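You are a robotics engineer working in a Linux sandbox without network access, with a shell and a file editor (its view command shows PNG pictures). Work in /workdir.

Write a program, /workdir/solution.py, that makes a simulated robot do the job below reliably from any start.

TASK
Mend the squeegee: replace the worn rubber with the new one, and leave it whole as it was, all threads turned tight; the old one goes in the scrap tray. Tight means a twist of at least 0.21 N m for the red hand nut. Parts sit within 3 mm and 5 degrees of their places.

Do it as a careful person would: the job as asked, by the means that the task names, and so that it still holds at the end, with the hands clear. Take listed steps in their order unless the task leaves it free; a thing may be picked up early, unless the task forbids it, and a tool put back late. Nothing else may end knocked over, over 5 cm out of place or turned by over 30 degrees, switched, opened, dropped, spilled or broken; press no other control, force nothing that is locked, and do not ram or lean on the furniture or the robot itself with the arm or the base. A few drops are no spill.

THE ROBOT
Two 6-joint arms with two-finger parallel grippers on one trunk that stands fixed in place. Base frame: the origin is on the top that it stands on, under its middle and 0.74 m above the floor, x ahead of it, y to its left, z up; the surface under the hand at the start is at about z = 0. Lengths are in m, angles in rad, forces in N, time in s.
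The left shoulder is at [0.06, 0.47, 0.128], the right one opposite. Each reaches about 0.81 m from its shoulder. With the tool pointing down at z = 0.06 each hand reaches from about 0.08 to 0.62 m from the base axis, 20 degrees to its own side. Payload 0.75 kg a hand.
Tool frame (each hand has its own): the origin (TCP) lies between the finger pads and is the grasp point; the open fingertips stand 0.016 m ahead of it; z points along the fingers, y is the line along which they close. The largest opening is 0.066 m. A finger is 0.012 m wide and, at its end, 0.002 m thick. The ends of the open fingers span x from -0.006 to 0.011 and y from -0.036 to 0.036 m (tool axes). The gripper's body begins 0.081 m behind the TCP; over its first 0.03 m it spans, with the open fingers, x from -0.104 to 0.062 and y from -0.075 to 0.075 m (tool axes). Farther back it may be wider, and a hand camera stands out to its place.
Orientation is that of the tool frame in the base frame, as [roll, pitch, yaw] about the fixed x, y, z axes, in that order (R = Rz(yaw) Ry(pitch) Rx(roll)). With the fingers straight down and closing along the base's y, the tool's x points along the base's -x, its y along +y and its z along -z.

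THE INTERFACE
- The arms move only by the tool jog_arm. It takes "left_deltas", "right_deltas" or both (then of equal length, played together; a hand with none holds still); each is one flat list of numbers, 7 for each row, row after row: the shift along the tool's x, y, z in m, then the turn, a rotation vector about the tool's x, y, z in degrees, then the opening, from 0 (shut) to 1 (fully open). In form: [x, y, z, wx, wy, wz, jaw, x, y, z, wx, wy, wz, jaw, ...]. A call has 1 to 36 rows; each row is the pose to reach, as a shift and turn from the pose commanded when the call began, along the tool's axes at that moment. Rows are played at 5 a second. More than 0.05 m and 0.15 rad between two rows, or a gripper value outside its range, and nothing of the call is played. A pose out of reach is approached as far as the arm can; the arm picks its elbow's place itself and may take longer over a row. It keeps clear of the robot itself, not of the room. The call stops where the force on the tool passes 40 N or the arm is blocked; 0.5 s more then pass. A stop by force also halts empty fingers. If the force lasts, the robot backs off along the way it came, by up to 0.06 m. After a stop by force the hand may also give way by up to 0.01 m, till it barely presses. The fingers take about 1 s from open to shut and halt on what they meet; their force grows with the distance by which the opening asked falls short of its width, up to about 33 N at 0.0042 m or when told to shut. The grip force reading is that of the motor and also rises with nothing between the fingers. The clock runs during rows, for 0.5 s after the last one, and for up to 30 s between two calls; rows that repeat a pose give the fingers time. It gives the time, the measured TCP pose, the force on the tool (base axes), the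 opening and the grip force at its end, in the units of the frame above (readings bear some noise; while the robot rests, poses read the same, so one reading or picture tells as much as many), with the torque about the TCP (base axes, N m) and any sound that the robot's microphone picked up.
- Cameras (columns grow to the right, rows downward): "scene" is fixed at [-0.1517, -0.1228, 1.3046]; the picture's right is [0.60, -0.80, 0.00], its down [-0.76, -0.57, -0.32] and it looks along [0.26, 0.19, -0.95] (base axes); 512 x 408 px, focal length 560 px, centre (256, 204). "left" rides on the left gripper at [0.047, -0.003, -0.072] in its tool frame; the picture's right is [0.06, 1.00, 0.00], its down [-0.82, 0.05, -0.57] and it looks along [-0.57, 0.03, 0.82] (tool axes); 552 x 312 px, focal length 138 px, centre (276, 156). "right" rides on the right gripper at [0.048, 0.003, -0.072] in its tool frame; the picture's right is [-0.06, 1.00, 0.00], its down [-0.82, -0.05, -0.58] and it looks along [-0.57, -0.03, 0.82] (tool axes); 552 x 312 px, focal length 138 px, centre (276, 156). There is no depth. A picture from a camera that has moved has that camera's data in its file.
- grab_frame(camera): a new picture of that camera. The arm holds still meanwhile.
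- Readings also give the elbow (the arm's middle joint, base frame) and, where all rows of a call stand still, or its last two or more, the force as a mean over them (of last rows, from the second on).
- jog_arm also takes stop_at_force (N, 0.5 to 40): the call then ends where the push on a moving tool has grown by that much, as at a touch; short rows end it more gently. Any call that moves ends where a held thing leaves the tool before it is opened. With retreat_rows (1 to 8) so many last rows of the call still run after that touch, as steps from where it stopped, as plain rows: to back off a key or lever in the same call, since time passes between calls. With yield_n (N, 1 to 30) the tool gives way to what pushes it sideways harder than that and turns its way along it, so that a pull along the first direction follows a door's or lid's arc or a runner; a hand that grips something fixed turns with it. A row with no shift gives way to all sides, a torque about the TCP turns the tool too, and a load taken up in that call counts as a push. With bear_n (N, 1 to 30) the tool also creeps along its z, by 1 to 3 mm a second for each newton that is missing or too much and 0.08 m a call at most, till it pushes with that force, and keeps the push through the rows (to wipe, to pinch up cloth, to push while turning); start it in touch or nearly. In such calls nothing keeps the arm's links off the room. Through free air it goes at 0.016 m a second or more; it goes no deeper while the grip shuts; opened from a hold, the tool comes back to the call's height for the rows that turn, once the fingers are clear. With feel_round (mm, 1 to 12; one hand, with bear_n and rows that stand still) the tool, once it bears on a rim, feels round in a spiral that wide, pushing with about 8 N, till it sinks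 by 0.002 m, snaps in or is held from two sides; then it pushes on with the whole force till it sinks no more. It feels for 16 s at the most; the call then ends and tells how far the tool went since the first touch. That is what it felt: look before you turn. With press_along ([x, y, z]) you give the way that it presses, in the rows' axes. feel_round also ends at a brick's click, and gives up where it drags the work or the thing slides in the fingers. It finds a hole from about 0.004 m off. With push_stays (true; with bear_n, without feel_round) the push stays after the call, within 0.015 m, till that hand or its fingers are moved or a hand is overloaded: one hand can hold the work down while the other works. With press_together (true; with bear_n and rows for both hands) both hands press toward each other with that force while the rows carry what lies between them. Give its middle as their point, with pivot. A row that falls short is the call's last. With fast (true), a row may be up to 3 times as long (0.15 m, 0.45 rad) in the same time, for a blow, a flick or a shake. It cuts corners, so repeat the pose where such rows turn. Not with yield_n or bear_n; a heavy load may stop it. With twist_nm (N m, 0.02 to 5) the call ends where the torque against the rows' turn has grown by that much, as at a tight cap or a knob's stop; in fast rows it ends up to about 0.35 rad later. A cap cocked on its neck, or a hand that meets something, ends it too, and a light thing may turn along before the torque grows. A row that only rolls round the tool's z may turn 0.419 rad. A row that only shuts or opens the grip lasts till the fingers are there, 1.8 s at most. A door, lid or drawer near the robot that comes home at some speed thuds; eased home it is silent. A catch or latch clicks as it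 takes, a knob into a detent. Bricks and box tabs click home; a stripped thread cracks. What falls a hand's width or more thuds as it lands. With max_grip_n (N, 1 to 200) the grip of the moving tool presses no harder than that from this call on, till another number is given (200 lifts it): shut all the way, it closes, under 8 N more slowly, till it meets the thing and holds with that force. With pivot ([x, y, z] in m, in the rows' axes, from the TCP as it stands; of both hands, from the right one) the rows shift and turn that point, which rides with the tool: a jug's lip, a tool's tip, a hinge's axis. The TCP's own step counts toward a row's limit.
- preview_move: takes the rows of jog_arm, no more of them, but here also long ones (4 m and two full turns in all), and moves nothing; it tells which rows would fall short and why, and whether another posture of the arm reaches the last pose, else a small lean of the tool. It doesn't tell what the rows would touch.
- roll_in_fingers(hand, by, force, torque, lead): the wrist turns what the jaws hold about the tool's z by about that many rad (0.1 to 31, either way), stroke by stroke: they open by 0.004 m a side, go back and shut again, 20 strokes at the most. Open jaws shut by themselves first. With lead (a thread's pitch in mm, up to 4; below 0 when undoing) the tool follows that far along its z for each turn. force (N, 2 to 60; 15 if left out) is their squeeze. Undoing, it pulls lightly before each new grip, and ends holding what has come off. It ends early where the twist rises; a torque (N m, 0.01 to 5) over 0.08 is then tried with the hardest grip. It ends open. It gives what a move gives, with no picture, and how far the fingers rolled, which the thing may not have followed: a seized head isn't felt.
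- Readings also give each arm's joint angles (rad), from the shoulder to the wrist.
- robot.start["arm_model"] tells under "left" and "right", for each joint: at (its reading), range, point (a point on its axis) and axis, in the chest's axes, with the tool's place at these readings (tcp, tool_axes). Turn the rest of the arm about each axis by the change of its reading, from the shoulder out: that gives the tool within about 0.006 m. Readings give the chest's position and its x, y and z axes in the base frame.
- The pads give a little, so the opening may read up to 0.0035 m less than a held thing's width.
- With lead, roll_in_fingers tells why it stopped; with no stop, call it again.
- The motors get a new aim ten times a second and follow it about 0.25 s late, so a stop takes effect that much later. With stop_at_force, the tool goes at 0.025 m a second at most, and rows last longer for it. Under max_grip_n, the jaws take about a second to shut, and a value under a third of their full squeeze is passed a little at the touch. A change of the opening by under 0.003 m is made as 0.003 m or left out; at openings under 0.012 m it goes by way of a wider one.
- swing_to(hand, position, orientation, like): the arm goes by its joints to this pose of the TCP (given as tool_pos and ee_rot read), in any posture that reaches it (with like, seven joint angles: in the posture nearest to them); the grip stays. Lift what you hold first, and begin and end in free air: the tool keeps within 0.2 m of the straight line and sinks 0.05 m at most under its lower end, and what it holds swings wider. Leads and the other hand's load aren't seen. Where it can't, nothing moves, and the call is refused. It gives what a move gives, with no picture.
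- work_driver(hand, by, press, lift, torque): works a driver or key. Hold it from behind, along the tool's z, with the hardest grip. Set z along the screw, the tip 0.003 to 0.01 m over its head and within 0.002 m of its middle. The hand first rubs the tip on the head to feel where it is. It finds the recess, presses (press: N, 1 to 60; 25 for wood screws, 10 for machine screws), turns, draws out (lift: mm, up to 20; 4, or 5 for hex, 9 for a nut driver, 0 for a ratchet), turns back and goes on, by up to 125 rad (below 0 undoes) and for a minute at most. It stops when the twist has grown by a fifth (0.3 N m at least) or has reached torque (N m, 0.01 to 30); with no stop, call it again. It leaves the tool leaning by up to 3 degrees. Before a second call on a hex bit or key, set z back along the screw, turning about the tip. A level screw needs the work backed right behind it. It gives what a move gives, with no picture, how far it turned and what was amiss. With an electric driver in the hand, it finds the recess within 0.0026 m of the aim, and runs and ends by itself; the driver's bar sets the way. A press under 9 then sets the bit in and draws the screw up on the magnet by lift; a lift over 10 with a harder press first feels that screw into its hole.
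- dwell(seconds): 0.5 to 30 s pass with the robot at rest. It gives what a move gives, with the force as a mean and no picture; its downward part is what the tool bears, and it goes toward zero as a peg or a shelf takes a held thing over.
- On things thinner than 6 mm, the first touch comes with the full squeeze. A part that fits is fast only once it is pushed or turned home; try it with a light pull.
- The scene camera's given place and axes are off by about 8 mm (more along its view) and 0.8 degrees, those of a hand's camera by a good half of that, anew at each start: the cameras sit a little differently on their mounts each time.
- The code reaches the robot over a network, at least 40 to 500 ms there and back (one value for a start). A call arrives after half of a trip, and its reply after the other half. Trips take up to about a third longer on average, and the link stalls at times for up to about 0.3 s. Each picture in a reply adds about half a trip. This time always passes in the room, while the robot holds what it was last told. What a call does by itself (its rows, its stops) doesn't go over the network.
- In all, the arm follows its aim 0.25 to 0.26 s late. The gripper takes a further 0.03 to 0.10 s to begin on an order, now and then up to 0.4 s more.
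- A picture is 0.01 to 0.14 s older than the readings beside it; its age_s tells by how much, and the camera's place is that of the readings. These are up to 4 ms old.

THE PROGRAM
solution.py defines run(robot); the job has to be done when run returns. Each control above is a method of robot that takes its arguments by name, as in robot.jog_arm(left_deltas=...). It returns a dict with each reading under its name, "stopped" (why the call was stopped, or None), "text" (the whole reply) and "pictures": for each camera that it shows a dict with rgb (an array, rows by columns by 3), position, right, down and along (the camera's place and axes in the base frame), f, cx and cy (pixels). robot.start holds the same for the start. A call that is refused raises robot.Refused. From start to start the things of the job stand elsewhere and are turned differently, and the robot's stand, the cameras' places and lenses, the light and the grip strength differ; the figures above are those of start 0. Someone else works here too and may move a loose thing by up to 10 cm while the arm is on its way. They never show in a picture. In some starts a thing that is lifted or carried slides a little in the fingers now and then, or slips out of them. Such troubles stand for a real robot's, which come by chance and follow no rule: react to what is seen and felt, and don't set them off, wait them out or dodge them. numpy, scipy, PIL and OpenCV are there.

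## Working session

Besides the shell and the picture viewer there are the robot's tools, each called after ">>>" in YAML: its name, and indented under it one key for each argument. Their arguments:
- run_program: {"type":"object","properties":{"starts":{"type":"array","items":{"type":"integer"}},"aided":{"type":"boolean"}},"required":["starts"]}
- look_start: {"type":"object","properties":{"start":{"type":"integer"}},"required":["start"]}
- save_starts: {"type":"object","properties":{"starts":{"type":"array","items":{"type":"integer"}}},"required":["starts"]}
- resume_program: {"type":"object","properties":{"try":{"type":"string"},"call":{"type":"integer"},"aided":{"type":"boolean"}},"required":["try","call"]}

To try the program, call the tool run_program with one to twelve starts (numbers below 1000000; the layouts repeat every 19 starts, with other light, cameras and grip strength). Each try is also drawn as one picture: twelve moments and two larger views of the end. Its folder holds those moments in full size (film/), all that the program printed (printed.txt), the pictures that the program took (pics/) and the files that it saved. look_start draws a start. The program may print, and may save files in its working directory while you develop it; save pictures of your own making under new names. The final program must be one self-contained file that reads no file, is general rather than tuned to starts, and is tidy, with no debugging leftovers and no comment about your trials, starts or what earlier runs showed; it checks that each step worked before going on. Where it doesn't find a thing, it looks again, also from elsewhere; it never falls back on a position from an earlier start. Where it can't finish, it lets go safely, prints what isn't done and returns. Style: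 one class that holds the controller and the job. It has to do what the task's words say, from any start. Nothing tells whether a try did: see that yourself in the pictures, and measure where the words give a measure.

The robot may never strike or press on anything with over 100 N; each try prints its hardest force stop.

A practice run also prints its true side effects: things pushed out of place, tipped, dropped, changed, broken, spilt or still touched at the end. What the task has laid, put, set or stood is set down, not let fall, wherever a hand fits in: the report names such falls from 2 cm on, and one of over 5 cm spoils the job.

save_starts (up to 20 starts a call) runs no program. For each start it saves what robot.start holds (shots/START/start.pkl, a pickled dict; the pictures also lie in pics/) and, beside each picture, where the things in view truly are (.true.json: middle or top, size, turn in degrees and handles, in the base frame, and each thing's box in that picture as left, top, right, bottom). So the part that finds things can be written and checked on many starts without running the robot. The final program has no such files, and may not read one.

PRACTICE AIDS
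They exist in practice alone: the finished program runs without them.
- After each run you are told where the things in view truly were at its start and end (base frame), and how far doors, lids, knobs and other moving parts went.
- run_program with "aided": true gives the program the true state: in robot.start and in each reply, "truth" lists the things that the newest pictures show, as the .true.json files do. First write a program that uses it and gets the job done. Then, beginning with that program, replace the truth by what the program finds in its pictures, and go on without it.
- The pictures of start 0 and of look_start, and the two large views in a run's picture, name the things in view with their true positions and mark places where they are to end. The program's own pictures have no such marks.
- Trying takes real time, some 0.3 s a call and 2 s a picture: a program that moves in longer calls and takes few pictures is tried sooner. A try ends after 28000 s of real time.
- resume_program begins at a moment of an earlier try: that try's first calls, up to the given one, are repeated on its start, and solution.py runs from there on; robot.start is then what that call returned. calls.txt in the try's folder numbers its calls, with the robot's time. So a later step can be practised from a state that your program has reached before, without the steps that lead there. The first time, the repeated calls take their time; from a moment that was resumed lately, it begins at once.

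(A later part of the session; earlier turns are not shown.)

```bash
cd /workdir; d=$(ls -d runs/* | tail -1); grep -v " v0" $d/printed.txt | cut -c1-190
```

```text
limits [[-3.05, 3.05], [-1.82, 1.22], [0.03, 3.11], [-3.05, 3.05], [-1.83, 2.2], [-3.05, 3.05]]
(0, 0) 0.0 0.0 78 row 1 (row 1: the arm would meet the robot's body; short by 0.005 m and 0.0 rad; no clear posture reaches the 
(0, 0) 0.0 45.0 88 row 1 (row 1: the arm would meet the robot's body; short by 0.006 m and 0.0 rad; no clear posture reaches the 
(0, 0) 0.0 90.0 97 row 1 (row 1: the arm would meet the robot's body; short by 0.004 m and 0.0 rad; no clear posture reaches the 
(0, 0) 0.0 135.0 88 row 1 (row 1: the arm would meet the robot's body; short by 0.004 m and 0.0 rad; no clear posture reaches the 
(0, 0) 0.0 180.0 112 row 1 (row 1: the arm would meet the robot's body; short by 0.006 m and 0.0 rad; no clear posture reaches the 
(0, 0) 0.0 225.0 84 row 1 (row 1: the arm would meet the robot's body; short by 0.005 m and 0.0 rad; no clear posture reaches the 
(0, 0) 0.0 270.0 100 row 1 (row 1: the arm would meet the robot's body; short by 0.006 m and 0.0 rad; no clear posture reaches the 
(0, 0) 0.0 315.0 94 row 1 (row 1: the arm would meet the robot's body; short by 0.006 m and 0.0 rad; no clear posture reaches the 
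(0, 0) -45.0 0.0 88 row 1 (row 1: the arm would meet the robot's body; short by 0.004 m and 0.0 rad; no clear posture reaches the 
(0, 0) -45.0 45.0 100 row 1 (row 1: the arm would meet the robot's body; short by 0.004 m and 0.0 rad; no clear posture reaches the 
(0, 0) -45.0 90.0 106 row 1 (row 1: the arm would meet the robot's body; short by 0.004 m and 0.0 rad; no clear posture reaches the 
(0, 0) -45.0 135.0 97 row 1 (row 1: the arm would meet the robot's body; short by 0.004 m and 0.0 rad; no clear posture reaches the 
(0, 0) -45.0 180.0 122 row 1 (row 1: the arm would meet the robot's body; short by 0.006 m and 0.0 rad; no clear posture reaches the 
(0, 0) -45.0 225.0 94 row 1 (row 1: the arm would meet the robot's body; short by 0.004 m and 0.0 rad; no clear posture reaches the 
(0, 0) -45.0 270.0 103 row 1 (row 1: the arm would meet the robot's body; short by 0.005 m and 0.0 rad; no clear posture reaches the 
(0, 0) -45.0 315.0 116 row 1 (row 1: joint 6 at its end (1 is at the shoulder); short by 0.01 m and 0.017 rad; no clear posture reach
(0, 0) -90.0 0.0 81 row 1 (row 1: the arm would meet the robot's body; short by 0.006 m and 0.0 rad; no clear posture reaches the 
(0, 0) -90.0 45.0 97 row 1 (row 1: the arm would meet the robot's body; short by 0.006 m and 0.0 rad; no clear posture reaches the 
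(0, 0) -90.0 90.0 109 row 1 (row 1: the arm would meet the robot's body; short by 0.007 m and 0.0 rad; no clear posture reaches the 
(0, 0) -90.0 135.0 97 row 1 (row 1: the arm would meet the robot's body; short by 0.006 m and 0.0 rad; no clear posture reaches the 
(0, 0) -90.0 180.0 134 row 1 (row 1: the arm would meet the robot's body; short by 0.008 m and 0.0 rad; no clear posture reaches the 
(0, 0) -90.0 225.0 97 row 1 (row 1: the arm would meet the robot's body; short by 0.004 m and 0.0 rad; no clear posture reaches the 
(0, 0) -90.0 270.0 106 row 1 (row 1: the arm would meet the robot's body; short by 0.005 m and 0.0 rad; no clear posture reaches the 
(0, 0) -90.0 315.0 94 row 1 (row 1: the arm would meet the robot's body; short by 0.007 m and 0.0 rad; no clear posture reaches the 
(0.06, -0.47) 0.0 0.0 134 row 1 (row 1: the arm would meet the robot's body; short by 0.004 m and 0.0 rad; no clear posture reaches the 
(0.06, -0.47) 0.0 45.0 165 row 1 (row 1: the arm would meet the robot's body; short by 0.005 m and 0.0 rad; no clear posture reaches the 
(0.06, -0.47) 0.0 90.0 165 row 1 (row 1: the arm would meet the robot's body; short by 0.009 m and 0.0 rad; no clear posture reaches the 
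(0.06, -0.47) 0.0 135.0 170 row 1 (row 1: the arm would meet the robot's body; short by 0.006 m and 0.0 rad; no clear posture reaches the 
(0.06, -0.47) 0.0 225.0 165 row 1 (row 1: the arm would meet the robot's body; short by 0.009 m and 0.0 rad; no clear posture reaches the 
(0.06, -0.47) 0.0 270.0 170 row 1 (row 1: the arm would meet the robot's body; short by 0.004 m and 0.0 rad; no clear posture reaches the 
(0.06, -0.47) 0.0 315.0 170 row 1 (row 1: the arm would meet the robot's body; short by 0.006 m and 0.0 rad; no clear posture reaches the 
(0.06, -0.47) 45.0 0.0 129 row 1 (row 1: the arm would meet the robot's body; short by 0.006 m and 0.0 rad; no clear posture reaches the 
(0.06, -0.47) 45.0 45.0 165 row 1 (row 1: the arm would meet the robot's body; short by 0.006 m and 0.0 rad; no clear posture reaches the 
(0.06, -0.47) 45.0 90.0 175 row 1 (row 1: the arm would meet the robot's body; short by 0.004 m and 0.0 rad; no clear posture reaches the 
(0.06, -0.47) 45.0 135.0 170 row 1 (row 1: the arm would meet the robot's body; short by 0.007 m and 0.0 rad; no clear posture reaches the 
(0.06, -0.47) 45.0 225.0 165 row 1 (row 1: the arm would meet the robot's body; short by 0.009 m and 0.0 rad; no clear posture reaches the 
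(0.06, -0.47) 45.0 270.0 175 row 1 (row 1: the arm would meet the robot's body; short by 0.007 m and 0.0 rad; no clear posture reaches the 
(0.06, -0.47) 45.0 315.0 175 row 1 (row 1: the arm would meet the robot's body; short by 0.006 m and 0.0 rad; no clear posture reaches the 
(0.06, -0.47) 90.0 0.0 129 row 1 (row 1: the arm would meet the robot's body; short by 0.007 m and 0.0 rad; no clear posture reaches the 
(0.06, -0.47) 90.0 45.0 165 row 1 (row 1: the arm would meet the robot's body; short by 0.007 m and 0.0 rad; no clear posture reaches the 
(0.06, -0.47) 90.0 90.0 165 row 1 (row 1: the arm would meet the robot's body; short by 0.009 m and 0.0 rad; no clear posture reaches the 
(0.06, -0.47) 90.0 135.0 155 row 1 (row 1: the arm would meet the robot's body; short by 0.005 m and 0.0 rad; no clear posture reaches the 
(0.06, -0.47) 90.0 225.0 170 row 1 (row 1: the arm would meet the robot's body; short by 0.006 m and 0.0 rad; no clear posture reaches the 
(0.06, -0.47) 90.0 270.0 170 row 1 (row 1: the arm would meet the robot's body; short by 0.004 m and 0.0 rad; no clear posture reaches the 
(0.06, -0.47) 90.0 315.0 155 row 1 (row 1: the arm would meet the robot's body; short by 0.006 m and 0.0 rad; no clear posture reaches the 
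  #115 sink left 1.1 [0.1 0.2 1.1] [ 0.3 -0.1  0.2] [1.0, -1.8, 24.0]
LEAN 0 1.6 tip height 1.1 cam [ 171.9 -210.5   85.4] [-1.32, 0.0, 2.35, -0.03, 0.77, 1.62]
  #138 sink left 4.3 [-0.6  0.8  4.3] [ 0.1 -0.7  0.7] [-2.9, -2.5, 16.3]
LEAN 35 1.6 tip height 4.3 cam [ 115.7 -196.2   98. ] [-1.76, 0.18, 2.28, 0.63, 1.04, 0.75]
  #159 sink left 5.1 [ 0.5 -0.8  5.1] [-0.2 -0.3 -0.1] [-1.9, -10.0, 14.3]
LEAN 42 1.6 tip height 5.1 cam [ 106.4 -194.5   96.5] [-1.81, 0.25, 2.26, 0.69, 1.13, 0.66]
  #174 sink left 12.0 [ 0.1  0.3 12. ] [-0.3 -0.1  0.4] [2.7, -17.8, 22.9]
LEAN 50 1.6 tip height 12.0 cam [  94.3 -190.4   99.2] [-1.86, 0.31, 2.22, 0.74, 1.24, 0.59]
  #194 sink left 4.6 [-0.1  0.2  4.6] [ 0.4  0.6 -0.1] [2.3, -4.1, 16.1]
LEAN -45 1.6 tip height 4.6 cam [ 217.5 -221.9   32.7] [-0.82, 0.27, 2.24, -0.77, 1.17, 2.61]
  #214 sink left 4.7 [-0.   0.4  4.7] [ 0.3  0.6 -0.3] [1.9, -2.9, 13.8]
LEAN -52 1.6 tip height 4.7 cam [ 220.2 -222.6   21.6] [-0.77, 0.34, 2.22, -0.82, 1.26, 2.68]
  #233 sink left 5.2 [-0.   0.7  5.2] [ 0.2  0.4 -0.3] [1.9, 1.3, 10.5]
LEAN -60 1.6 tip height 5.2 cam [ 221.6 -222.6    9.3] [-0.73, 0.43, 2.18, -0.86, 1.36, 2.76]
```

```bash
cd /workdir && cat build.sh && cat sub.py && cat src/a_geom.py && cat src/b_vision.py
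```

```text
#!/bin/bash
# build.sh [final]
cd /workdir && cat src/a_geom.py src/b_vision.py src/c_arm.py src/d_see.py src/e_job.py > mend.py
if [ "$1" = final ]; then cp mend.py solution.py; else printf "import sys; sys.path.insert(0,'/workdir')\nfrom dev import run\n" > solution.py; fi
python3 -c "import mend"
def sub(f,a,b):
    f='/workdir/src/'+{'a':'a_geom','b':'b_vision','c':'c_arm','d':'d_see','e':'e_job'}[f]+'.py' if len(f)==1 else f
    s=open(f).read(); assert s.count(a)==1,(f,a,s.count(a)); open(f,'w').write(s.replace(a,b))
def between(f,a,b,new):
    f='/workdir/src/'+{'a':'a_geom','b':'b_vision','c':'c_arm','d':'d_see','e':'e_job'}[f]+'.py' if len(f)==1 else f
    s=open(f).read(); assert s.count(a)==1,(f,a,s.count(a)); i=s.index(a); j=s.index(b,i+1) if b else len(s); open(f,'w').write(s[:i]+new+s[j:])
"""Replaces the worn rubber of a squeegee with the new one.

The hand cameras match simple solid models to the edges in their pictures. Each match places the things
and also teaches a Kalman filter how far the hand truly lies from where its motors read it.
"""
from itertools import product
from types import SimpleNamespace

import cv2
import numpy as np
from scipy.linalg import block_diag
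from scipy.ndimage import uniform_filter1d
from scipy.optimize import least_squares
from scipy.spatial import ConvexHull
from scipy.spatial.transform import Rotation

MM, DEG = 1e-3, np.pi / 180
RANDOM = np.random.default_rng(0)


# Poses are 4 x 4 matrices; a small motion is a shift and a rotation vector, both in base axes.

def spin(vector):
    return cv2.Rodrigues(np.array(vector, float))[0]


def pose(position=(0, 0, 0), rotation=np.eye(3)):
    T = np.eye(4)
    T[:3, :3], T[:3, 3] = rotation, position
    return T


def flat(x, y, z=0, yaw=0):
    return pose((x, y, z), spin((0, 0, yaw)))


def downward(x, y, z, yaw=0, lean=0):
    """A tool pose with the fingers down, leaning about the line along which they close."""
    return flat(x, y, z, yaw) @ pose(rotation=spin((0, np.pi + lean, 0)))


def lifted(T, height):
    return pose((0, 0, height)) @ T


def heading(T):
    return np.arctan2(-T[0, 1], T[1, 1])


def apply(T, points):
    return points @ T[:3, :3].T + T[:3, 3]


def inv(T):
    return pose(-T[:3, :3].T @ T[:3, 3], T[:3, :3].T)


def nudged(T, motion, pivot=None):
    pivot = T[:3, 3] if pivot is None else pivot
    R = spin(motion[3:])
    return pose(pivot + motion[:3] - R @ pivot, R) @ T


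def gap(A, B):
    """The motion that takes B to A."""
    return np.concatenate([A[:3, 3] - B[:3, 3], cv2.Rodrigues(A[:3, :3] @ B[:3, :3].T)[0].ravel()])


def size(vector):
    return np.linalg.norm(vector, axis=-1)


def leeway(xy, yaw=0, z=0, tilt=0):
    """Standard deviations of a pose, from millimetres and degrees."""
    return np.array([xy * MM, xy * MM, z * MM, tilt * DEG, tilt * DEG, yaw * DEG])


# Models, in millimetres. A stuff's tint is its log red/green and log blue/green against the table, and their spread.

TINTS = {'table': (0, 0, .06), 'wood': (.30, -.36, .1), 'blue': (-.45, .85, .15), 'metal': (-.02, .13, .1),
         'mirror': (.1, 0, .3), 'orange': (.45, -.45, .25), 'green': (-.65, -.3, .15), 'red': (1, .1, .2),
         'brass': (.25, -.7, .2), 'grey': (-.04, .2, .08), 'hole': (0, .1, .7), 'hand': (0, .1, .1)}
STUFFS = list(TINTS)


def solid(stuff, corners, traced=True):
    """A convex solid: its planes, and its edges with the two planes that meet in each."""
    corners = np.array(corners, float) * MM
    hull = ConvexHull(corners)
    planes, face = np.unique(hull.equations.round(7), axis=0, return_inverse=True)
    face = face.ravel()
    edges = np.array([(*np.delete(hull.simplices[i], k), face[i], face[j]) for i, row in enumerate(hull.neighbors)
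                      for k, j in enumerate(row) if i < j and face[i] != face[j]])
    return dict(stuff=STUFFS.index(stuff), planes=planes, edges=corners[edges[:, :2]], faces=edges[:, 2:], traced=traced)


def box(stuff, xs, ys, zs, traced=True):
    return solid(stuff, [(x, y, z) for x in xs for y in ys for z in zs], traced)


def drum(stuff, x, y, zs, radius, sides=16):
    angles = np.arange(sides) * 2 * np.pi / sides
    return solid(stuff, [(x + radius * np.cos(a), y + radius * np.sin(a), z) for a in angles for z in zs])


def ridge(stuff, xs, ys, zs, radius):
    """A box with its upper edges rounded."""
    arc = np.radians([0, 30, 60, 90])
    ball = np.array([(np.cos(a) * np.cos(b), np.sin(a) * np.cos(b), np.sin(b)) for a in arc for b in arc])
    top = np.vstack([(xs[i], ys[j], zs[1]) + radius * (ball - 1) * (2 * i - 1, 2 * j - 1, 1) for i, j in np.ndindex(2, 2)])
    return solid(stuff, np.vstack([top, top * (1, 1, 0) + (0, 0, zs[0])]))


def plate(xs, ys, zs):
    return [box('metal', xs, ys, (zs[1] - .05, zs[1])), box('mirror', xs, ys, (zs[0], zs[1] - .05), False)]


def holes(top, x=0):
    return [drum('hole', x, y, (top - .01, top + .05), 5) for y in (-55, 55)]


def rubber(stuff, width=50):
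    return [box(stuff, (-12 - width / 2, -12 + width / 2), (-100, 100), (0, 9))] + holes(9, 12 * (width / 50 - 1))


def trough(half_width, half_length, height, radius):
    arc = np.radians([0, 30, 60, 90])
    rim = np.c_[half_width + radius * (np.cos(arc) - 1), half_length + radius * (np.sin(arc) - 1)]
    return [solid('grey', [(i * x, j * y, z) for x, y in rim for i, j, z in product((1, -1), (1, -1), (0, height))])]


def fingers(width):
    """The gripper at this opening, as far as it hides things from its own camera."""
    finger = [(8.9, 0, 12.3), (-1.1, 0, 12.3), (8.9, 2, 12.3), (-1.1, 2, 12.3), (17.4, 0, -28.7), (17.4, 20.5, -28.7),
              (-18.1, 0, -33.7), (-18.1, 20, -33.7), (-28, 0, -58.7), (19, 0, -58.7), (19, 40, -58.7)]
    carriage = [(x, y, z) for y in (0, 45) for x, z in [(17, -29), (23, -38), (25, -48), (25, -66), (-26, -66)]]
    return [solid('hand', (np.array(part) + (0, width / MM / 2, 0)) * (1, side, 1), False)
            for part in (finger, carriage) for side in (1, -1)] + [box('hand', (-104, 10), (-75, 75), (-110, -76), False)]


NUT = [drum('red', 0, 0, (6, 16), 14.7, 24), drum('brass', 0, 0, (0, 16.05), 7.5)]
SHAPES = {
    'cradle': [box('wood', (-28.1, 89.8), (-125, 125), (.5, 12)), box('wood', (-28.1, -16.2), (-125, 125), (.5, 17)),
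               box('wood', (20.1, 89.8), (101.3, 125), (12, 23.6)), box('wood', (20.1, 89.8), (-125, -101.3), (12, 23.6)),
               box('wood', (76.3, 89.8), (-101.3, 101.3), (12, 23.6))],
    'handle': plate((-15, 75), (-100, 100), (12, 20)) + [ridge('blue', (40, 75), (-100, 100), (20, 37.4), 6.1)]
    + [drum('mirror', 0, y, (20, 52), 3.5) for y in (-55, 55)],
    'worn rubber': rubber('orange'), 'new rubber': rubber('green'),
    'clamp bar': plate((-15, 15), (-100, 100), (0, 12)) + holes(12),
    'left nut': NUT, 'right nut': NUT, 'tray': trough(55, 125, 30, 10)}
BOUNDS = {name: np.percentile(np.vstack([s['edges'] for s in solids]), (0, 100), axis=(0, 1))
          for name, solids in SHAPES.items()}
NUTS = ('left nut', 'right nut')

# Each part's place on the handle, whose frame lies at table level midway between the studs.
SEATS = {'worn rubber': flat(0, 0, .020), 'new rubber': flat(0, 0, .020), 'clamp bar': flat(0, 0, .029),
         'left nut': flat(0, .055, .041), 'right nut': flat(0, -.055, .041)}
STUD_TOP, PITCH, THREAD = .052, 1.25 * MM, 7.5 * MM
TRAY_FLOOR = .004

# What to search a picture for: stuff, the middle of its top face in the thing's frame, and that face's size.
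MARKS = {'handle': ('blue', (.057, 0, .034), (.035, .2)), 'tray': ('grey', (0, 0, .02), (.11, .25)),
         'worn rubber': ('orange', (-.012, 0, .009), (.05, .2)), 'new rubber': ('green', (-.012, 0, .009), (.05, .2)),
         'clamp bar': ('metal', (0, 0, .012), (.03, .2)), **dict.fromkeys(NUTS, ('red', (0, 0, .014), (.028, .028)))}


# Pictures. A view holds a camera's pose T, focal length f, centre c and the picture rgb.

def project(view, points):
    local = apply(inv(view['T']), points)
    return local[..., :2] / np.maximum(local[..., 2:], 1e-4) * view['f'] + view['c']


def sample(image, pixels):
    pixels = (pixels - .5).astype(np.float32)
    return cv2.remap(image, pixels[..., 0], pixels[..., 1], cv2.INTER_LINEAR, borderMode=cv2.BORDER_REPLICATE)


def in_frame(view, pixels):
    return ((pixels > 3) & (pixels < np.array(view['rgb'].shape[1::-1]) - 3)).all(-1)


def tint(rgb):
    level = np.log(rgb + 12)
    return level[..., ::2] - level[..., 1:2]


def cast(view, pixels, bodies):
    """Depth and stuff of what the bodies show at these pixels."""
    rays = np.c_[(pixels - view['c']) / view['f'], np.ones(len(pixels))]
    depth, stuff = np.full(len(rays), 1e9), np.zeros(len(rays), int)
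    for body in bodies:
        camera = inv(body['T']) @ view['T']
        for s in body['solids']:
            normals = s['planes'][:, :3]
            slope = rays @ (normals @ camera[:3, :3]).T
            cut = -(normals @ camera[:3, 3] + s['planes'][:, 3]) / np.where(abs(slope) < 1e-12, 1e-12, slope)
            near, far = np.where(slope < 0, cut, 0).max(1), np.where(slope >= 0, cut, 1e9).min(1)
            hit = (near > 0) & (near < far) & (near < depth)
            depth[hit], stuff[hit] = near[hit], s['stuff']
    return depth, stuff


def outline(view, bodies):
    """Points on the visible edges of the bodies, with the stuffs expected on their two sides."""
    marks = []
    for k, body in enumerate(bodies):
        eye = apply(inv(body['T']), view['T'][:3, 3])
        for s in body['solids']:
            if not s['traced']:
                continue
            front = (s['planes'][:, :3] @ eye + s['planes'][:, 3] > 0)[s['faces']]
            edges = apply(body['T'], s['edges'][front[:, 0] != front[:, 1]])
            ends = project(view, edges)
            for (a, b), count in zip(edges, np.minimum(size(ends[:, 1] - ends[:, 0]) / 3 + .75, 80).astype(int)):
                way = (b - a) / size(b - a)
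                lengthwise = abs(way @ body['T'][:3, 1]) > .7
                marks += [(*(a + (b - a) * (i + .5) / count), *way, k, s['stuff'], lengthwise) for i in range(count)]
    marks = np.reshape(marks, (-1, 9))
    marks = marks[in_frame(view, project(view, marks[:, :3]))]
    point, (who, own, lengthwise) = marks[:, :3], marks[:, 6:].T.astype(int)
    pixel, distance = project(view, point), apply(inv(view['T']), point)[:, 2]
    tangent = project(view, point + 1e-4 * marks[:, 3:6]) - pixel
    tangent /= size(tangent)[:, None] + 1e-12
    normal = tangent[:, ::-1] * (1, -1)
    depth, stuff = cast(view, np.vstack([pixel + k * normal for k in (0, -2.5, -.4, .4, 2.5)]), bodies)
    stuff = stuff.reshape(5, len(point))
    keep = ((distance > .01) & (depth[:len(point)] > distance - .002) & (stuff != STUFFS.index('hand')).all(0)
            & (stuff[1] == stuff[2]) & (stuff[2] != stuff[3]) & (stuff[3] == stuff[4]) & (stuff[2:4] == own).any(0))
    found = dict(point=point, who=who, lengthwise=lengthwise > 0, pixel=pixel, distance=distance, tangent=tangent,
                 normal=normal, sides=stuff[2:4].T)
    return {key: value[keep] for key, value in found.items()}


def likeness(edge, change):
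    """How well changes of tint across the outline points, a row for each point, agree with the expected ones."""
    sides = np.array(list(TINTS.values()))[edge['sides']]
    wanted = (sides[:, 1, :2] - sides[:, 0, :2])[:, None]
    return np.exp(-(size(change - wanted) / (size(sides[:, :, 2])[:, None] + .3 * size(wanted))) ** 2 / 2)


def contrast(colours, edge, shifts, width):
    """A rough count of the outline points that lie on a fitting edge, for each column of shifts in the picture."""
    pixels, across = edge['pixel'][:, None] + shifts, width * edge['normal'][:, None]
    change = sample(colours, pixels + across) - sample(colours, pixels - across)
    return (likeness(edge, change[..., :2]) * np.clip(size(change) / .15 - .3, 0, 1)).sum(0)


def edge_scores(view, edge, reach):
    """Places half a pixel apart across each outline point, and how well each shows the edge."""
    offsets = np.arange(-reach - 3, reach + 3.01, .5)
    line = edge['pixel'][:, None] + offsets[:, None] * edge['normal'][:, None]
    rgb = sum(sample(view['rgb'], line + k * edge['tangent'][:, None]) for k in (-1, 0, 1)) / 3
    slope = size(rgb[:, 2:] - rgb[:, :-2])[:, 4:-4]
    before, peak, after = slope[:, :-2], slope[:, 1:-1], slope[:, 2:]
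    place = offsets[6:-6] + np.clip(.25 * (before - after) / np.minimum(before - 2 * peak + after, -1e-6), -.25, .25)
    tints = tint(uniform_filter1d(rgb, 3, axis=1))
    sharp = np.clip((peak - 4) / 10, 0, 1) * (peak >= before) * (peak > after)
    return place, sharp * likeness(edge, tints[:, 10:-2] - tints[:, 2:-10])


def flow(view, edge, bodies, pivot):
    """How the outline points move in the picture with a motion of the camera and one of each body."""
    slopes = np.concatenate([np.tile(np.eye(2) * view['f'], (len(edge['who']), 1, 1)),
                             (view['c'] - edge['pixel'])[..., None]], 2)
    slopes = slopes / edge['distance'][:, None, None] @ view['T'][:3, :3].T

    def about(centre):
        return np.concatenate([slopes, np.cross((edge['point'] - centre)[:, None], slopes)], 2)

    held = np.array([body['held'] for body in bodies])[edge['who'], None, None]
    return np.concatenate([-about(pivot) * ~held] + [about(body['T'][:3, 3]) * (edge['who'] == k)[:, None, None]
                                                     for k, body in enumerate(bodies)], 2)


def fit(view, bodies, covariance, pivot):
    """Moves the camera (about the pivot) and the bodies, each within its leeway, till outlines and picture agree."""
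    roots = [np.kron(np.eye(2), body['axes']) * body['leeway'] for body in bodies]
    spread = block_diag(covariance, *[root @ root.T for root in roots]) + 1e-14 * np.eye(6 * len(bodies) + 6)
    prior, root = np.linalg.inv(spread), np.linalg.cholesky(spread)
    blocks = [slice(k, k + 6) for k in range(0, len(spread), 6)]
    colours = cv2.GaussianBlur(np.dstack([tint(view['rgb']), np.log(view['rgb'].mean(2) + 12)]), (0, 0), .8)
    x, camera, placed = np.zeros(len(spread)), view, bodies
    for tolerance, scales in ((3.5, (1, .5)), (2.5, (.5, .2)), (2.5, ()), (1.8, ()), (1.2, ()), (.8, ()), (.6, ())):
        edge = outline(camera, placed)
        if not len(edge['who']):
            return None
        motion = flow(camera, edge, placed, pivot + x[:3])
        J = np.einsum('ni,nij->nj', edge['normal'], motion)
        change = np.zeros(len(x))
        for scale, block in product(scales, blocks):
            doubt = size(J @ root[:, block]) * scale
            if doubt.max() > 1.5:
                draws = np.vstack([change, change + scale * RANDOM.standard_normal((400, 6)) @ root[:, block].T])
                part = np.flatnonzero(doubt > .01)
                shifts = (motion[part] @ draws.T).transpose(0, 2, 1)
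                worth = contrast(colours, {key: value[part] for key, value in edge.items()}, shifts, tolerance)
                change = draws[(worth - ((draws + x) @ prior * (draws + x)).sum(1) / 2).argmax()]
        if not scales:
            place, score = edge_scores(view, edge, int(2 * tolerance + 1.5))
            for _ in range(4):
                off = place - (J @ change)[:, None]
                weight = score / (1 + (off / tolerance) ** 2) ** 2 / max(tolerance, 1) ** 2
                best = np.arange(len(J)), weight.argmax(1)
                information = J.T * weight[best] @ J + prior
                change = np.linalg.solve(information, J.T @ (weight * place)[best] - prior @ x)
        x += change
        camera = dict(view, T=nudged(view['T'], x[:6], pivot))
        placed = [dict(body, T=nudged(nudged(body['T'], x[block]), x[:6] * body['held'], pivot))
                  for block, body in zip(blocks[1:], bodies)]
    return dict(edge, off=off[best], good=(abs(off[best]) < 1) & (score[best] > .15), bodies=placed, error=x[:6],
                covariance=np.linalg.inv(information)[:6, :6])


def search(view, name, level):
    """Likely poses of a thing lying at this level, by its colour and size, the likeliest first."""
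    stuff, middle, extent = MARKS[name]
    cell = .003
    grid = np.stack(np.meshgrid(np.arange(-.06, .56, cell), np.arange(-.66, .66, cell), level + middle[2],
                                indexing='ij'), -1)[:, :, 0]
    pixels = project(view, grid)
    offset = grid - view['T'][:3, 3]
    seen = in_frame(view, pixels) & (sample(view['blind'], pixels) < .5) & (size(offset) < -2.6 * offset[..., 2])
    if seen.sum() < 500:
        return []
    rgb = sample(view['rgb'], pixels)
    light = rgb.mean(2)
    table = np.median(rgb[seen & (light >= np.median(light[seen]))], axis=0)
    *wanted, spread = TINTS[stuff]
    like = np.exp(-(size(tint(rgb) - tint(table) - wanted) / (spread + .3 * size(wanted))) ** 2 / 2)
    if stuff == 'grey':
        like = np.clip((.72 - light / table.mean()) / .15, 0, 1) * np.sqrt(like)
    elif stuff == 'metal':
        like = np.clip(((tint(rgb) - tint(table))[..., 1] - .02) / .06, 0, 1) * (like > .3) * (light > .35 * table.mean())
    like = like * seen
    span = np.arange(-50, 51) * cell
    span = span[abs(span) < size(extent) / 2 + .015]
    offsets = np.stack(np.meshgrid(span, span, indexing='ij'), -1)
    yaws = np.arange(0, np.pi, 5 * DEG) if extent[1] > extent[0] else [0]
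    scores = []
    for yaw in yaws:
        beyond = (abs(offsets @ spin((0, 0, yaw))[:2, :2]) - np.array(extent) / 2).max(2)
        inside, around = beyond < 0, (beyond > .004) & (beyond < .015)
        scores.append(sum(cv2.filter2D(image, -1, part / part.sum(), borderType=cv2.BORDER_CONSTANT)
                          for image, part in ((1.5 * like - .5 * seen, inside), (-like, around))))
    best, turn = np.max(scores, 0), np.argmax(scores, 0)
    poses, floor = [], max(.15, best.max() / 2)
    while best.max() > floor and len(poses) < 3:
        peak = np.unravel_index(best.argmax(), best.shape)
        poses.append(flat(*grid[peak], yaws[turn[peak]]) @ pose(-np.array(middle)))
        best[size(grid - grid[peak]) < extent[1] / 2 + .01] = 0
    return poses


def turned(name, T, angle=np.pi):
    """The thing's pose after a turn about the middle of its mark."""
    middle = pose(MARKS[name][1])
    return T @ middle @ flat(0, 0, 0, angle) @ inv(middle)
```

```bash
cd /workdir && cat src/c_arm.py
```

```text
# The robot.

SIDES = {'left': 1, 'right': -1}
JOINTS = [0, 1, 3, 4, 5, 6]
SLACK = np.array([3.5, 9, 6, 2.5, 1.5, 5]) * 1e-3      # how far each joint's aim must lead before it moves
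WOBBLE = np.array([.0009] * 3 + [.004] * 3)            # the part of the hand's error that changes from place to place
OPEN, WRIST = .0659, 2.9
CRUISE = .088                                          # at this height hand and load clear all that lies on the table
FAR = .34                                              # the table beyond is left to the leaflet
POSTS = [((0, 0), .05), ((.06, .47), .1), ((.06, -.47), .1)]
TIP = np.array([3.85, 0, 12.3]) * MM
FINGER_EDGES = np.array([[[8.7, 2.05, 12.3], [17, 20.1, -28.7]], [[8.7, 0, 12.3], [-1, .1, 12.3]],
                         [[-1, .1, 12.3], [-17.95, 4.83, -33.7]]]) * MM
HAND_BODY = np.array([(-104, 40, -85), (-104, -40, -85), (80, 30, -75), (80, -30, -75), (0, 75, -85), (0, -75, -85)]) * MM
SLIDE = np.array([4 * MM, .7 * MM, 3 * MM, DEG, 5 * DEG, DEG])      # how a held thing may have shifted, in tool axes
TIGHT = .21


class Mender:
    """Controls the two arms, one at a time, and does the job. A step that fails raises RuntimeError."""

    def __init__(self, robot):
        self.robot, self.now = robot, robot.start
        self.arms = [self.new_arm(name, side, robot.start) for name, side in SIDES.items()]
        # For each arm: joint offsets, a shift and a wobble. Last: shift and turn of the frame that the cradle defines.
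        spread = np.r_[.015, .01, .01, .04, .025, .055, [.003] * 3, [.0007] * 3, [.004] * 3]
        self.error, self.doubt = np.zeros(33), np.diag(np.r_[spread, spread, 1e-4, 1e-4, 1e-4] ** 2)
        self.anchor = np.array([.25, 0, 0])
        self.at = {}            # poses of the things that are known; that of the held one is in the tool frame
        self.lost = {}          # where things that have to be found again were last seen
        self.booked = {}        # table room kept free for a thing
        self.gripped = None     # what the fingers are shut on
        self.held = None        # the same, once it is lifted
        for self.arm in self.arms:
            self.observe(self.error_map(self.arm, self.joints())[:3], np.zeros(3), np.eye(3) * .005 ** 2)

    @staticmethod
    def new_arm(name, side, start):
        """An arm's model and state. The right arm's joints are counted the way of the left one's."""
        model, sense = start['arm_model'][name], np.array([side, 1, 1, side, 1, side])
        zero, axes, points, limits = (np.array(model[key])[JOINTS] for key in ('at', 'axis', 'point', 'range'))
        tool = pose(model['tcp'], Rotation.from_matrix(np.transpose(model['tool_axes'])).as_matrix())
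        return SimpleNamespace(name=name, side=side, sense=sense, zero=sense * zero, axes=sense[:, None] * axes,
                               points=points, limits=limits, tool=tool, chest=pose(start['chest position']),
                               foot=points[0, :2], first=15 * (side < 0), jaw=1.0, lead=np.zeros(6), way=np.zeros(6),
                               slack=SLACK.copy(), mount=None, blind=None, eye=np.eye(4), parked=False)

    # Where the hand is

    def reading(self, key):
        return self.now[f'{self.arm.name}_{key}']

    def read_pose(self):
        return pose(self.reading('tool_pos'), Rotation.from_euler('xyz', self.reading('ee_rot')).as_matrix())

    @staticmethod
    def forward(arm, angles):
        """The tool's pose as the motors would read it, and its Jacobian."""
        T, axes, points = arm.chest, [], []
        for angle, axis, point in zip(angles - arm.zero, arm.axes, arm.points):
            axes.append(T[:3, :3] @ axis)
            points.append(apply(T, point))
            R = spin(axes[-1] * angle)
            T = pose(points[-1] - R @ points[-1], R) @ T
        T = T @ arm.tool
        return T, np.hstack([np.cross(axes, T[:3, 3] - np.array(points)), axes]).T

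    def inverse(self, arm, T, angles):
        for _ in range(25):
            reached, J = self.forward(arm, angles)
            miss = gap(T, reached)
            if abs(miss).max() < 1e-5:
                return angles
            change = np.linalg.solve(J.T @ J + 1e-7 * np.eye(6), J.T @ miss)
            angles = angles + change * min(1, .4 / abs(change).max())
        raise RuntimeError('a pose is out of reach')

    def joints(self):
        return self.inverse(self.arm, self.read_pose(), self.arm.sense * np.array(self.reading('joint angles'))[JOINTS])

    def error_map(self, arm, angles):
        """How the filter's state moves the true tool away from the read one."""
        T, J = self.forward(arm, angles)
        H = np.zeros((6, 33))
        H[:, arm.first:arm.first + 15] = np.c_[J, np.eye(6)[:, :3], np.eye(6)]
        H[:2, 30:32] = np.eye(2)
        H[:, 32] = np.r_[np.cross((0, 0, 1), T[:3, 3] - self.anchor), 0, 0, 1]
        return H

    def observe(self, H, surprise, noise):
        gain = self.doubt @ H.T @ np.linalg.inv(H @ self.doubt @ H.T + noise)
        self.error, self.doubt = self.error + gain @ surprise, self.doubt - gain @ H @ self.doubt

    def tool(self):
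        return nudged(self.read_pose(), self.error_map(self.arm, self.joints()) @ self.error)

    def aim(self, arm, T, angles):
        """Joint readings at which the tool truly is at T."""
        for _ in range(2):
            angles = self.inverse(arm, nudged(T, -self.error_map(arm, angles) @ self.error), angles)
        return angles

    def posture(self, arm, T):
        """As aim, but with the elbow up and all joints within their range."""
        out = (T[:3, 3] - .2 * T[:3, 2])[:2] - arm.foot
        angles = np.array([-np.arctan2(out[1], out[0]), .2, 1.4, 0, 1.4, 0])
        across = self.forward(arm, angles)[0][:3, 0]
        angles[5] = np.arctan2(across @ T[:3, 1], across @ T[:3, 0])
        angles = self.aim(arm, T, angles)
        angles[5] = (angles[5] + np.pi) % (2 * np.pi) - np.pi
        if (angles < arm.limits[:, 0] + .03).any() or (angles > arm.limits[:, 1] - .03).any():
            raise RuntimeError('a pose is beyond the joints')
        return angles

    # Moving

    def send(self, rows, **options):
        self.arm.parked = False
        deltas = [float(value) for row in rows for value in (*row, self.arm.jaw)]
        self.now = self.robot.jog_arm(**{f'{self.arm.name}_deltas': deltas}, **options)
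        stopped = self.now['stopped']
        if stopped:
            self.arm.lead = np.zeros(6)
        if self.held and not self.grips(self.held):
            name, self.held = self.held, None
            self.lost[name] = self.tool() @ self.at.pop(name)
            raise RuntimeError(f'the {name} slipped out of the fingers')
        if stopped and 'twist_nm' not in options:
            raise RuntimeError(stopped)

    def play(self, aims):
        """Takes the arm through these joint aims, of which the first is the present one."""
        poses = [self.forward(self.arm, aims[0])[0]]
        for before, after in zip(aims, aims[1:] + aims[-1:]):
            move = gap(self.forward(self.arm, after)[0], poses[-1])
            parts = int(max(size(move[:3]) / .04, size(move[3:]) / .125)) + 1
            poses += [self.forward(self.arm, angles)[0] for angles in np.linspace(before, after, parts + 1)[1:]]
        for k in range(0, len(poses) - 1, 20):
            moves = [gap(inv(poses[k]) @ T, np.eye(4)) for T in poses[k + 1:k + 21]]
            self.send([(*move[:3], *np.degrees(move[3:])) for move in moves])

    def step(self, goal, share=1.0, free=True):
        """One straight move towards the goal, each joint's aim leading by the slack of its friction."""
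        arm, here, start = self.arm, self.tool(), self.joints()
        goal = nudged(here, gap(goal, here) * share) if share < 1 else goal
        end = self.posture(arm, goal)
        motion = np.r_[goal[:3, 3] - here[:3, 3], np.cross(here[:3, 2], goal[:3, 2])]
        count = int(max(size(motion[:3]) / .027, (abs(end - start)[[0, 3, 5]].sum() + size(motion[3:])) / .1)) + 1
        way_points, angles = [], start
        for k in range(1, count):
            angles = self.aim(arm, nudged(here, motion * k / count), angles)
            way_points.append(np.r_[angles[:5], start[5] + (end[5] - start[5]) * k / count])
        lead, aims = arm.lead, [start + arm.lead]
        for before, after in zip([start] + way_points, way_points + [end]):
            way = np.sign(after - before) * (abs(after - before) > np.array([5, 5, 5, 10, 10, 15]) * 1e-4)
            lead = np.where(way != 0, way * np.maximum(arm.slack, way * lead), lead)
            aims.append(after + lead)
        self.play(aims)
        reached = self.joints()
        lead = aims[-1] - reached
        if free:
            moved = (way * (reached - start) > 1.5e-3) | (abs(after - before) > .01)
            learnt = np.clip(arm.slack + .15 * (way * lead - arm.slack), .6 * SLACK, 1.8 * SLACK)
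            arm.slack = np.where(moved & (way * arm.way < 0) & (count == 1), learnt, arm.slack)
            lead = np.where(moved, way * arm.slack, np.clip(lead, -2.5 * arm.slack, 2.5 * arm.slack))
            arm.way = np.where(moved, way, arm.way)
        arm.lead = lead

    def settle(self, goal, tolerance=.001):
        for k in range(7):
            miss = gap(goal, self.tool())
            if size(miss[:3]) < tolerance and size(miss[3:]) < 12 * tolerance:
                return
            self.step(goal, share=.7 if k else 1)

    def rise(self):
        if self.tool()[2, 3] < CRUISE - .006:
            self.step(lifted(self.tool(), CRUISE - self.tool()[2, 3]))

    def travel(self, goal):
        """Goes up, across and to the goal, or to cruising height over it. A long load is turned where it has room."""
        self.rise()
        here, goal = self.tool(), lifted(goal, max(0, CRUISE - goal[2, 3]))
        if self.held and self.held not in NUTS and abs(gap(goal, here)[5]) > 25 * DEG:
            places = [np.array([x, self.arm.side * y, CRUISE]) for x in (.2, .24) for y in np.arange(0, .31, .05)]
            place = min(places, key=lambda p: size(p - here[:3, 3]) + size(p - goal[:3, 3]) / 2)
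            self.step(pose(place, here[:3, :3]))
            self.step(pose(place, goal[:3, :3]))
        self.step(goal)

    def sink(self, goal, depth=0.0, stride=.002):
        """Feels its way down till it is this deep under the goal or something bears the hand. Gives the height left."""
        height, owed, forces = self.tool()[2, 3] - goal[2, 3], 0, [2]
        for _ in range(60):
            if height < .0006 - depth:
                break
            asked = min(stride, height + depth + .0003)
            self.step(lifted(goal, height - asked), free=False)
            done = height - (self.tool()[2, 3] - goal[2, 3])
            height, force = height - done, self.reading('ft_force')[2]
            owed = max(0, asked - done) + (owed if done < asked / 2 else 0)
            if owed > .006 or (owed > .0025 and force > np.median(forces) + 4.5):
                break
            if done > asked / 2:
                forces.append(force)
        return height

    def roll(self, to, lead=0.0, pace=.4, **options):
        """Rolls the wrist to this angle, following a thread of this lead. Gives the angle rolled, clockwise from above."""
        start = self.joints()[5]
        count = int(abs(start - to) / pace) + 1
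        angles = np.r_[1:count + 1, count] * (start - to) / count
        self.arm.lead[5] = np.sign(to - start) * self.arm.slack[5]
        self.send([(0, 0, lead * angle / (2 * np.pi), 0, 0, np.degrees(angle)) for angle in angles], **options)
        return start - self.joints()[5]

    def jaws(self, width, **options):
        self.arm.jaw, self.gripped = min(1.0, width / OPEN), None
        self.send([(0,) * 6] * 3, **options)

    def grips(self, name):
        return -.005 < self.reading('width') - np.ptp(BOUNDS[name][:, 0]) < .003

    def park(self):
        if not self.arm.parked:
            self.travel(downward(.28, .38 * self.arm.side, .25))
            self.arm.parked = True

    def use(self, arm):
        """Makes this arm the working one, with the other out of its way."""
        for self.arm in self.arms:
            if self.arm is not arm:
                self.park()
        self.arm = arm

    def nearest_arm(self, point):
        return min(self.arms, key=lambda arm: size(point[:2] - arm.foot))

    def facing(self, point, height):
        """The tool over a point, with its camera towards the shoulder."""
        out = point[:2] - self.arm.foot
        return downward(*point[:2], height, np.arctan2(out[1], out[0]))
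```

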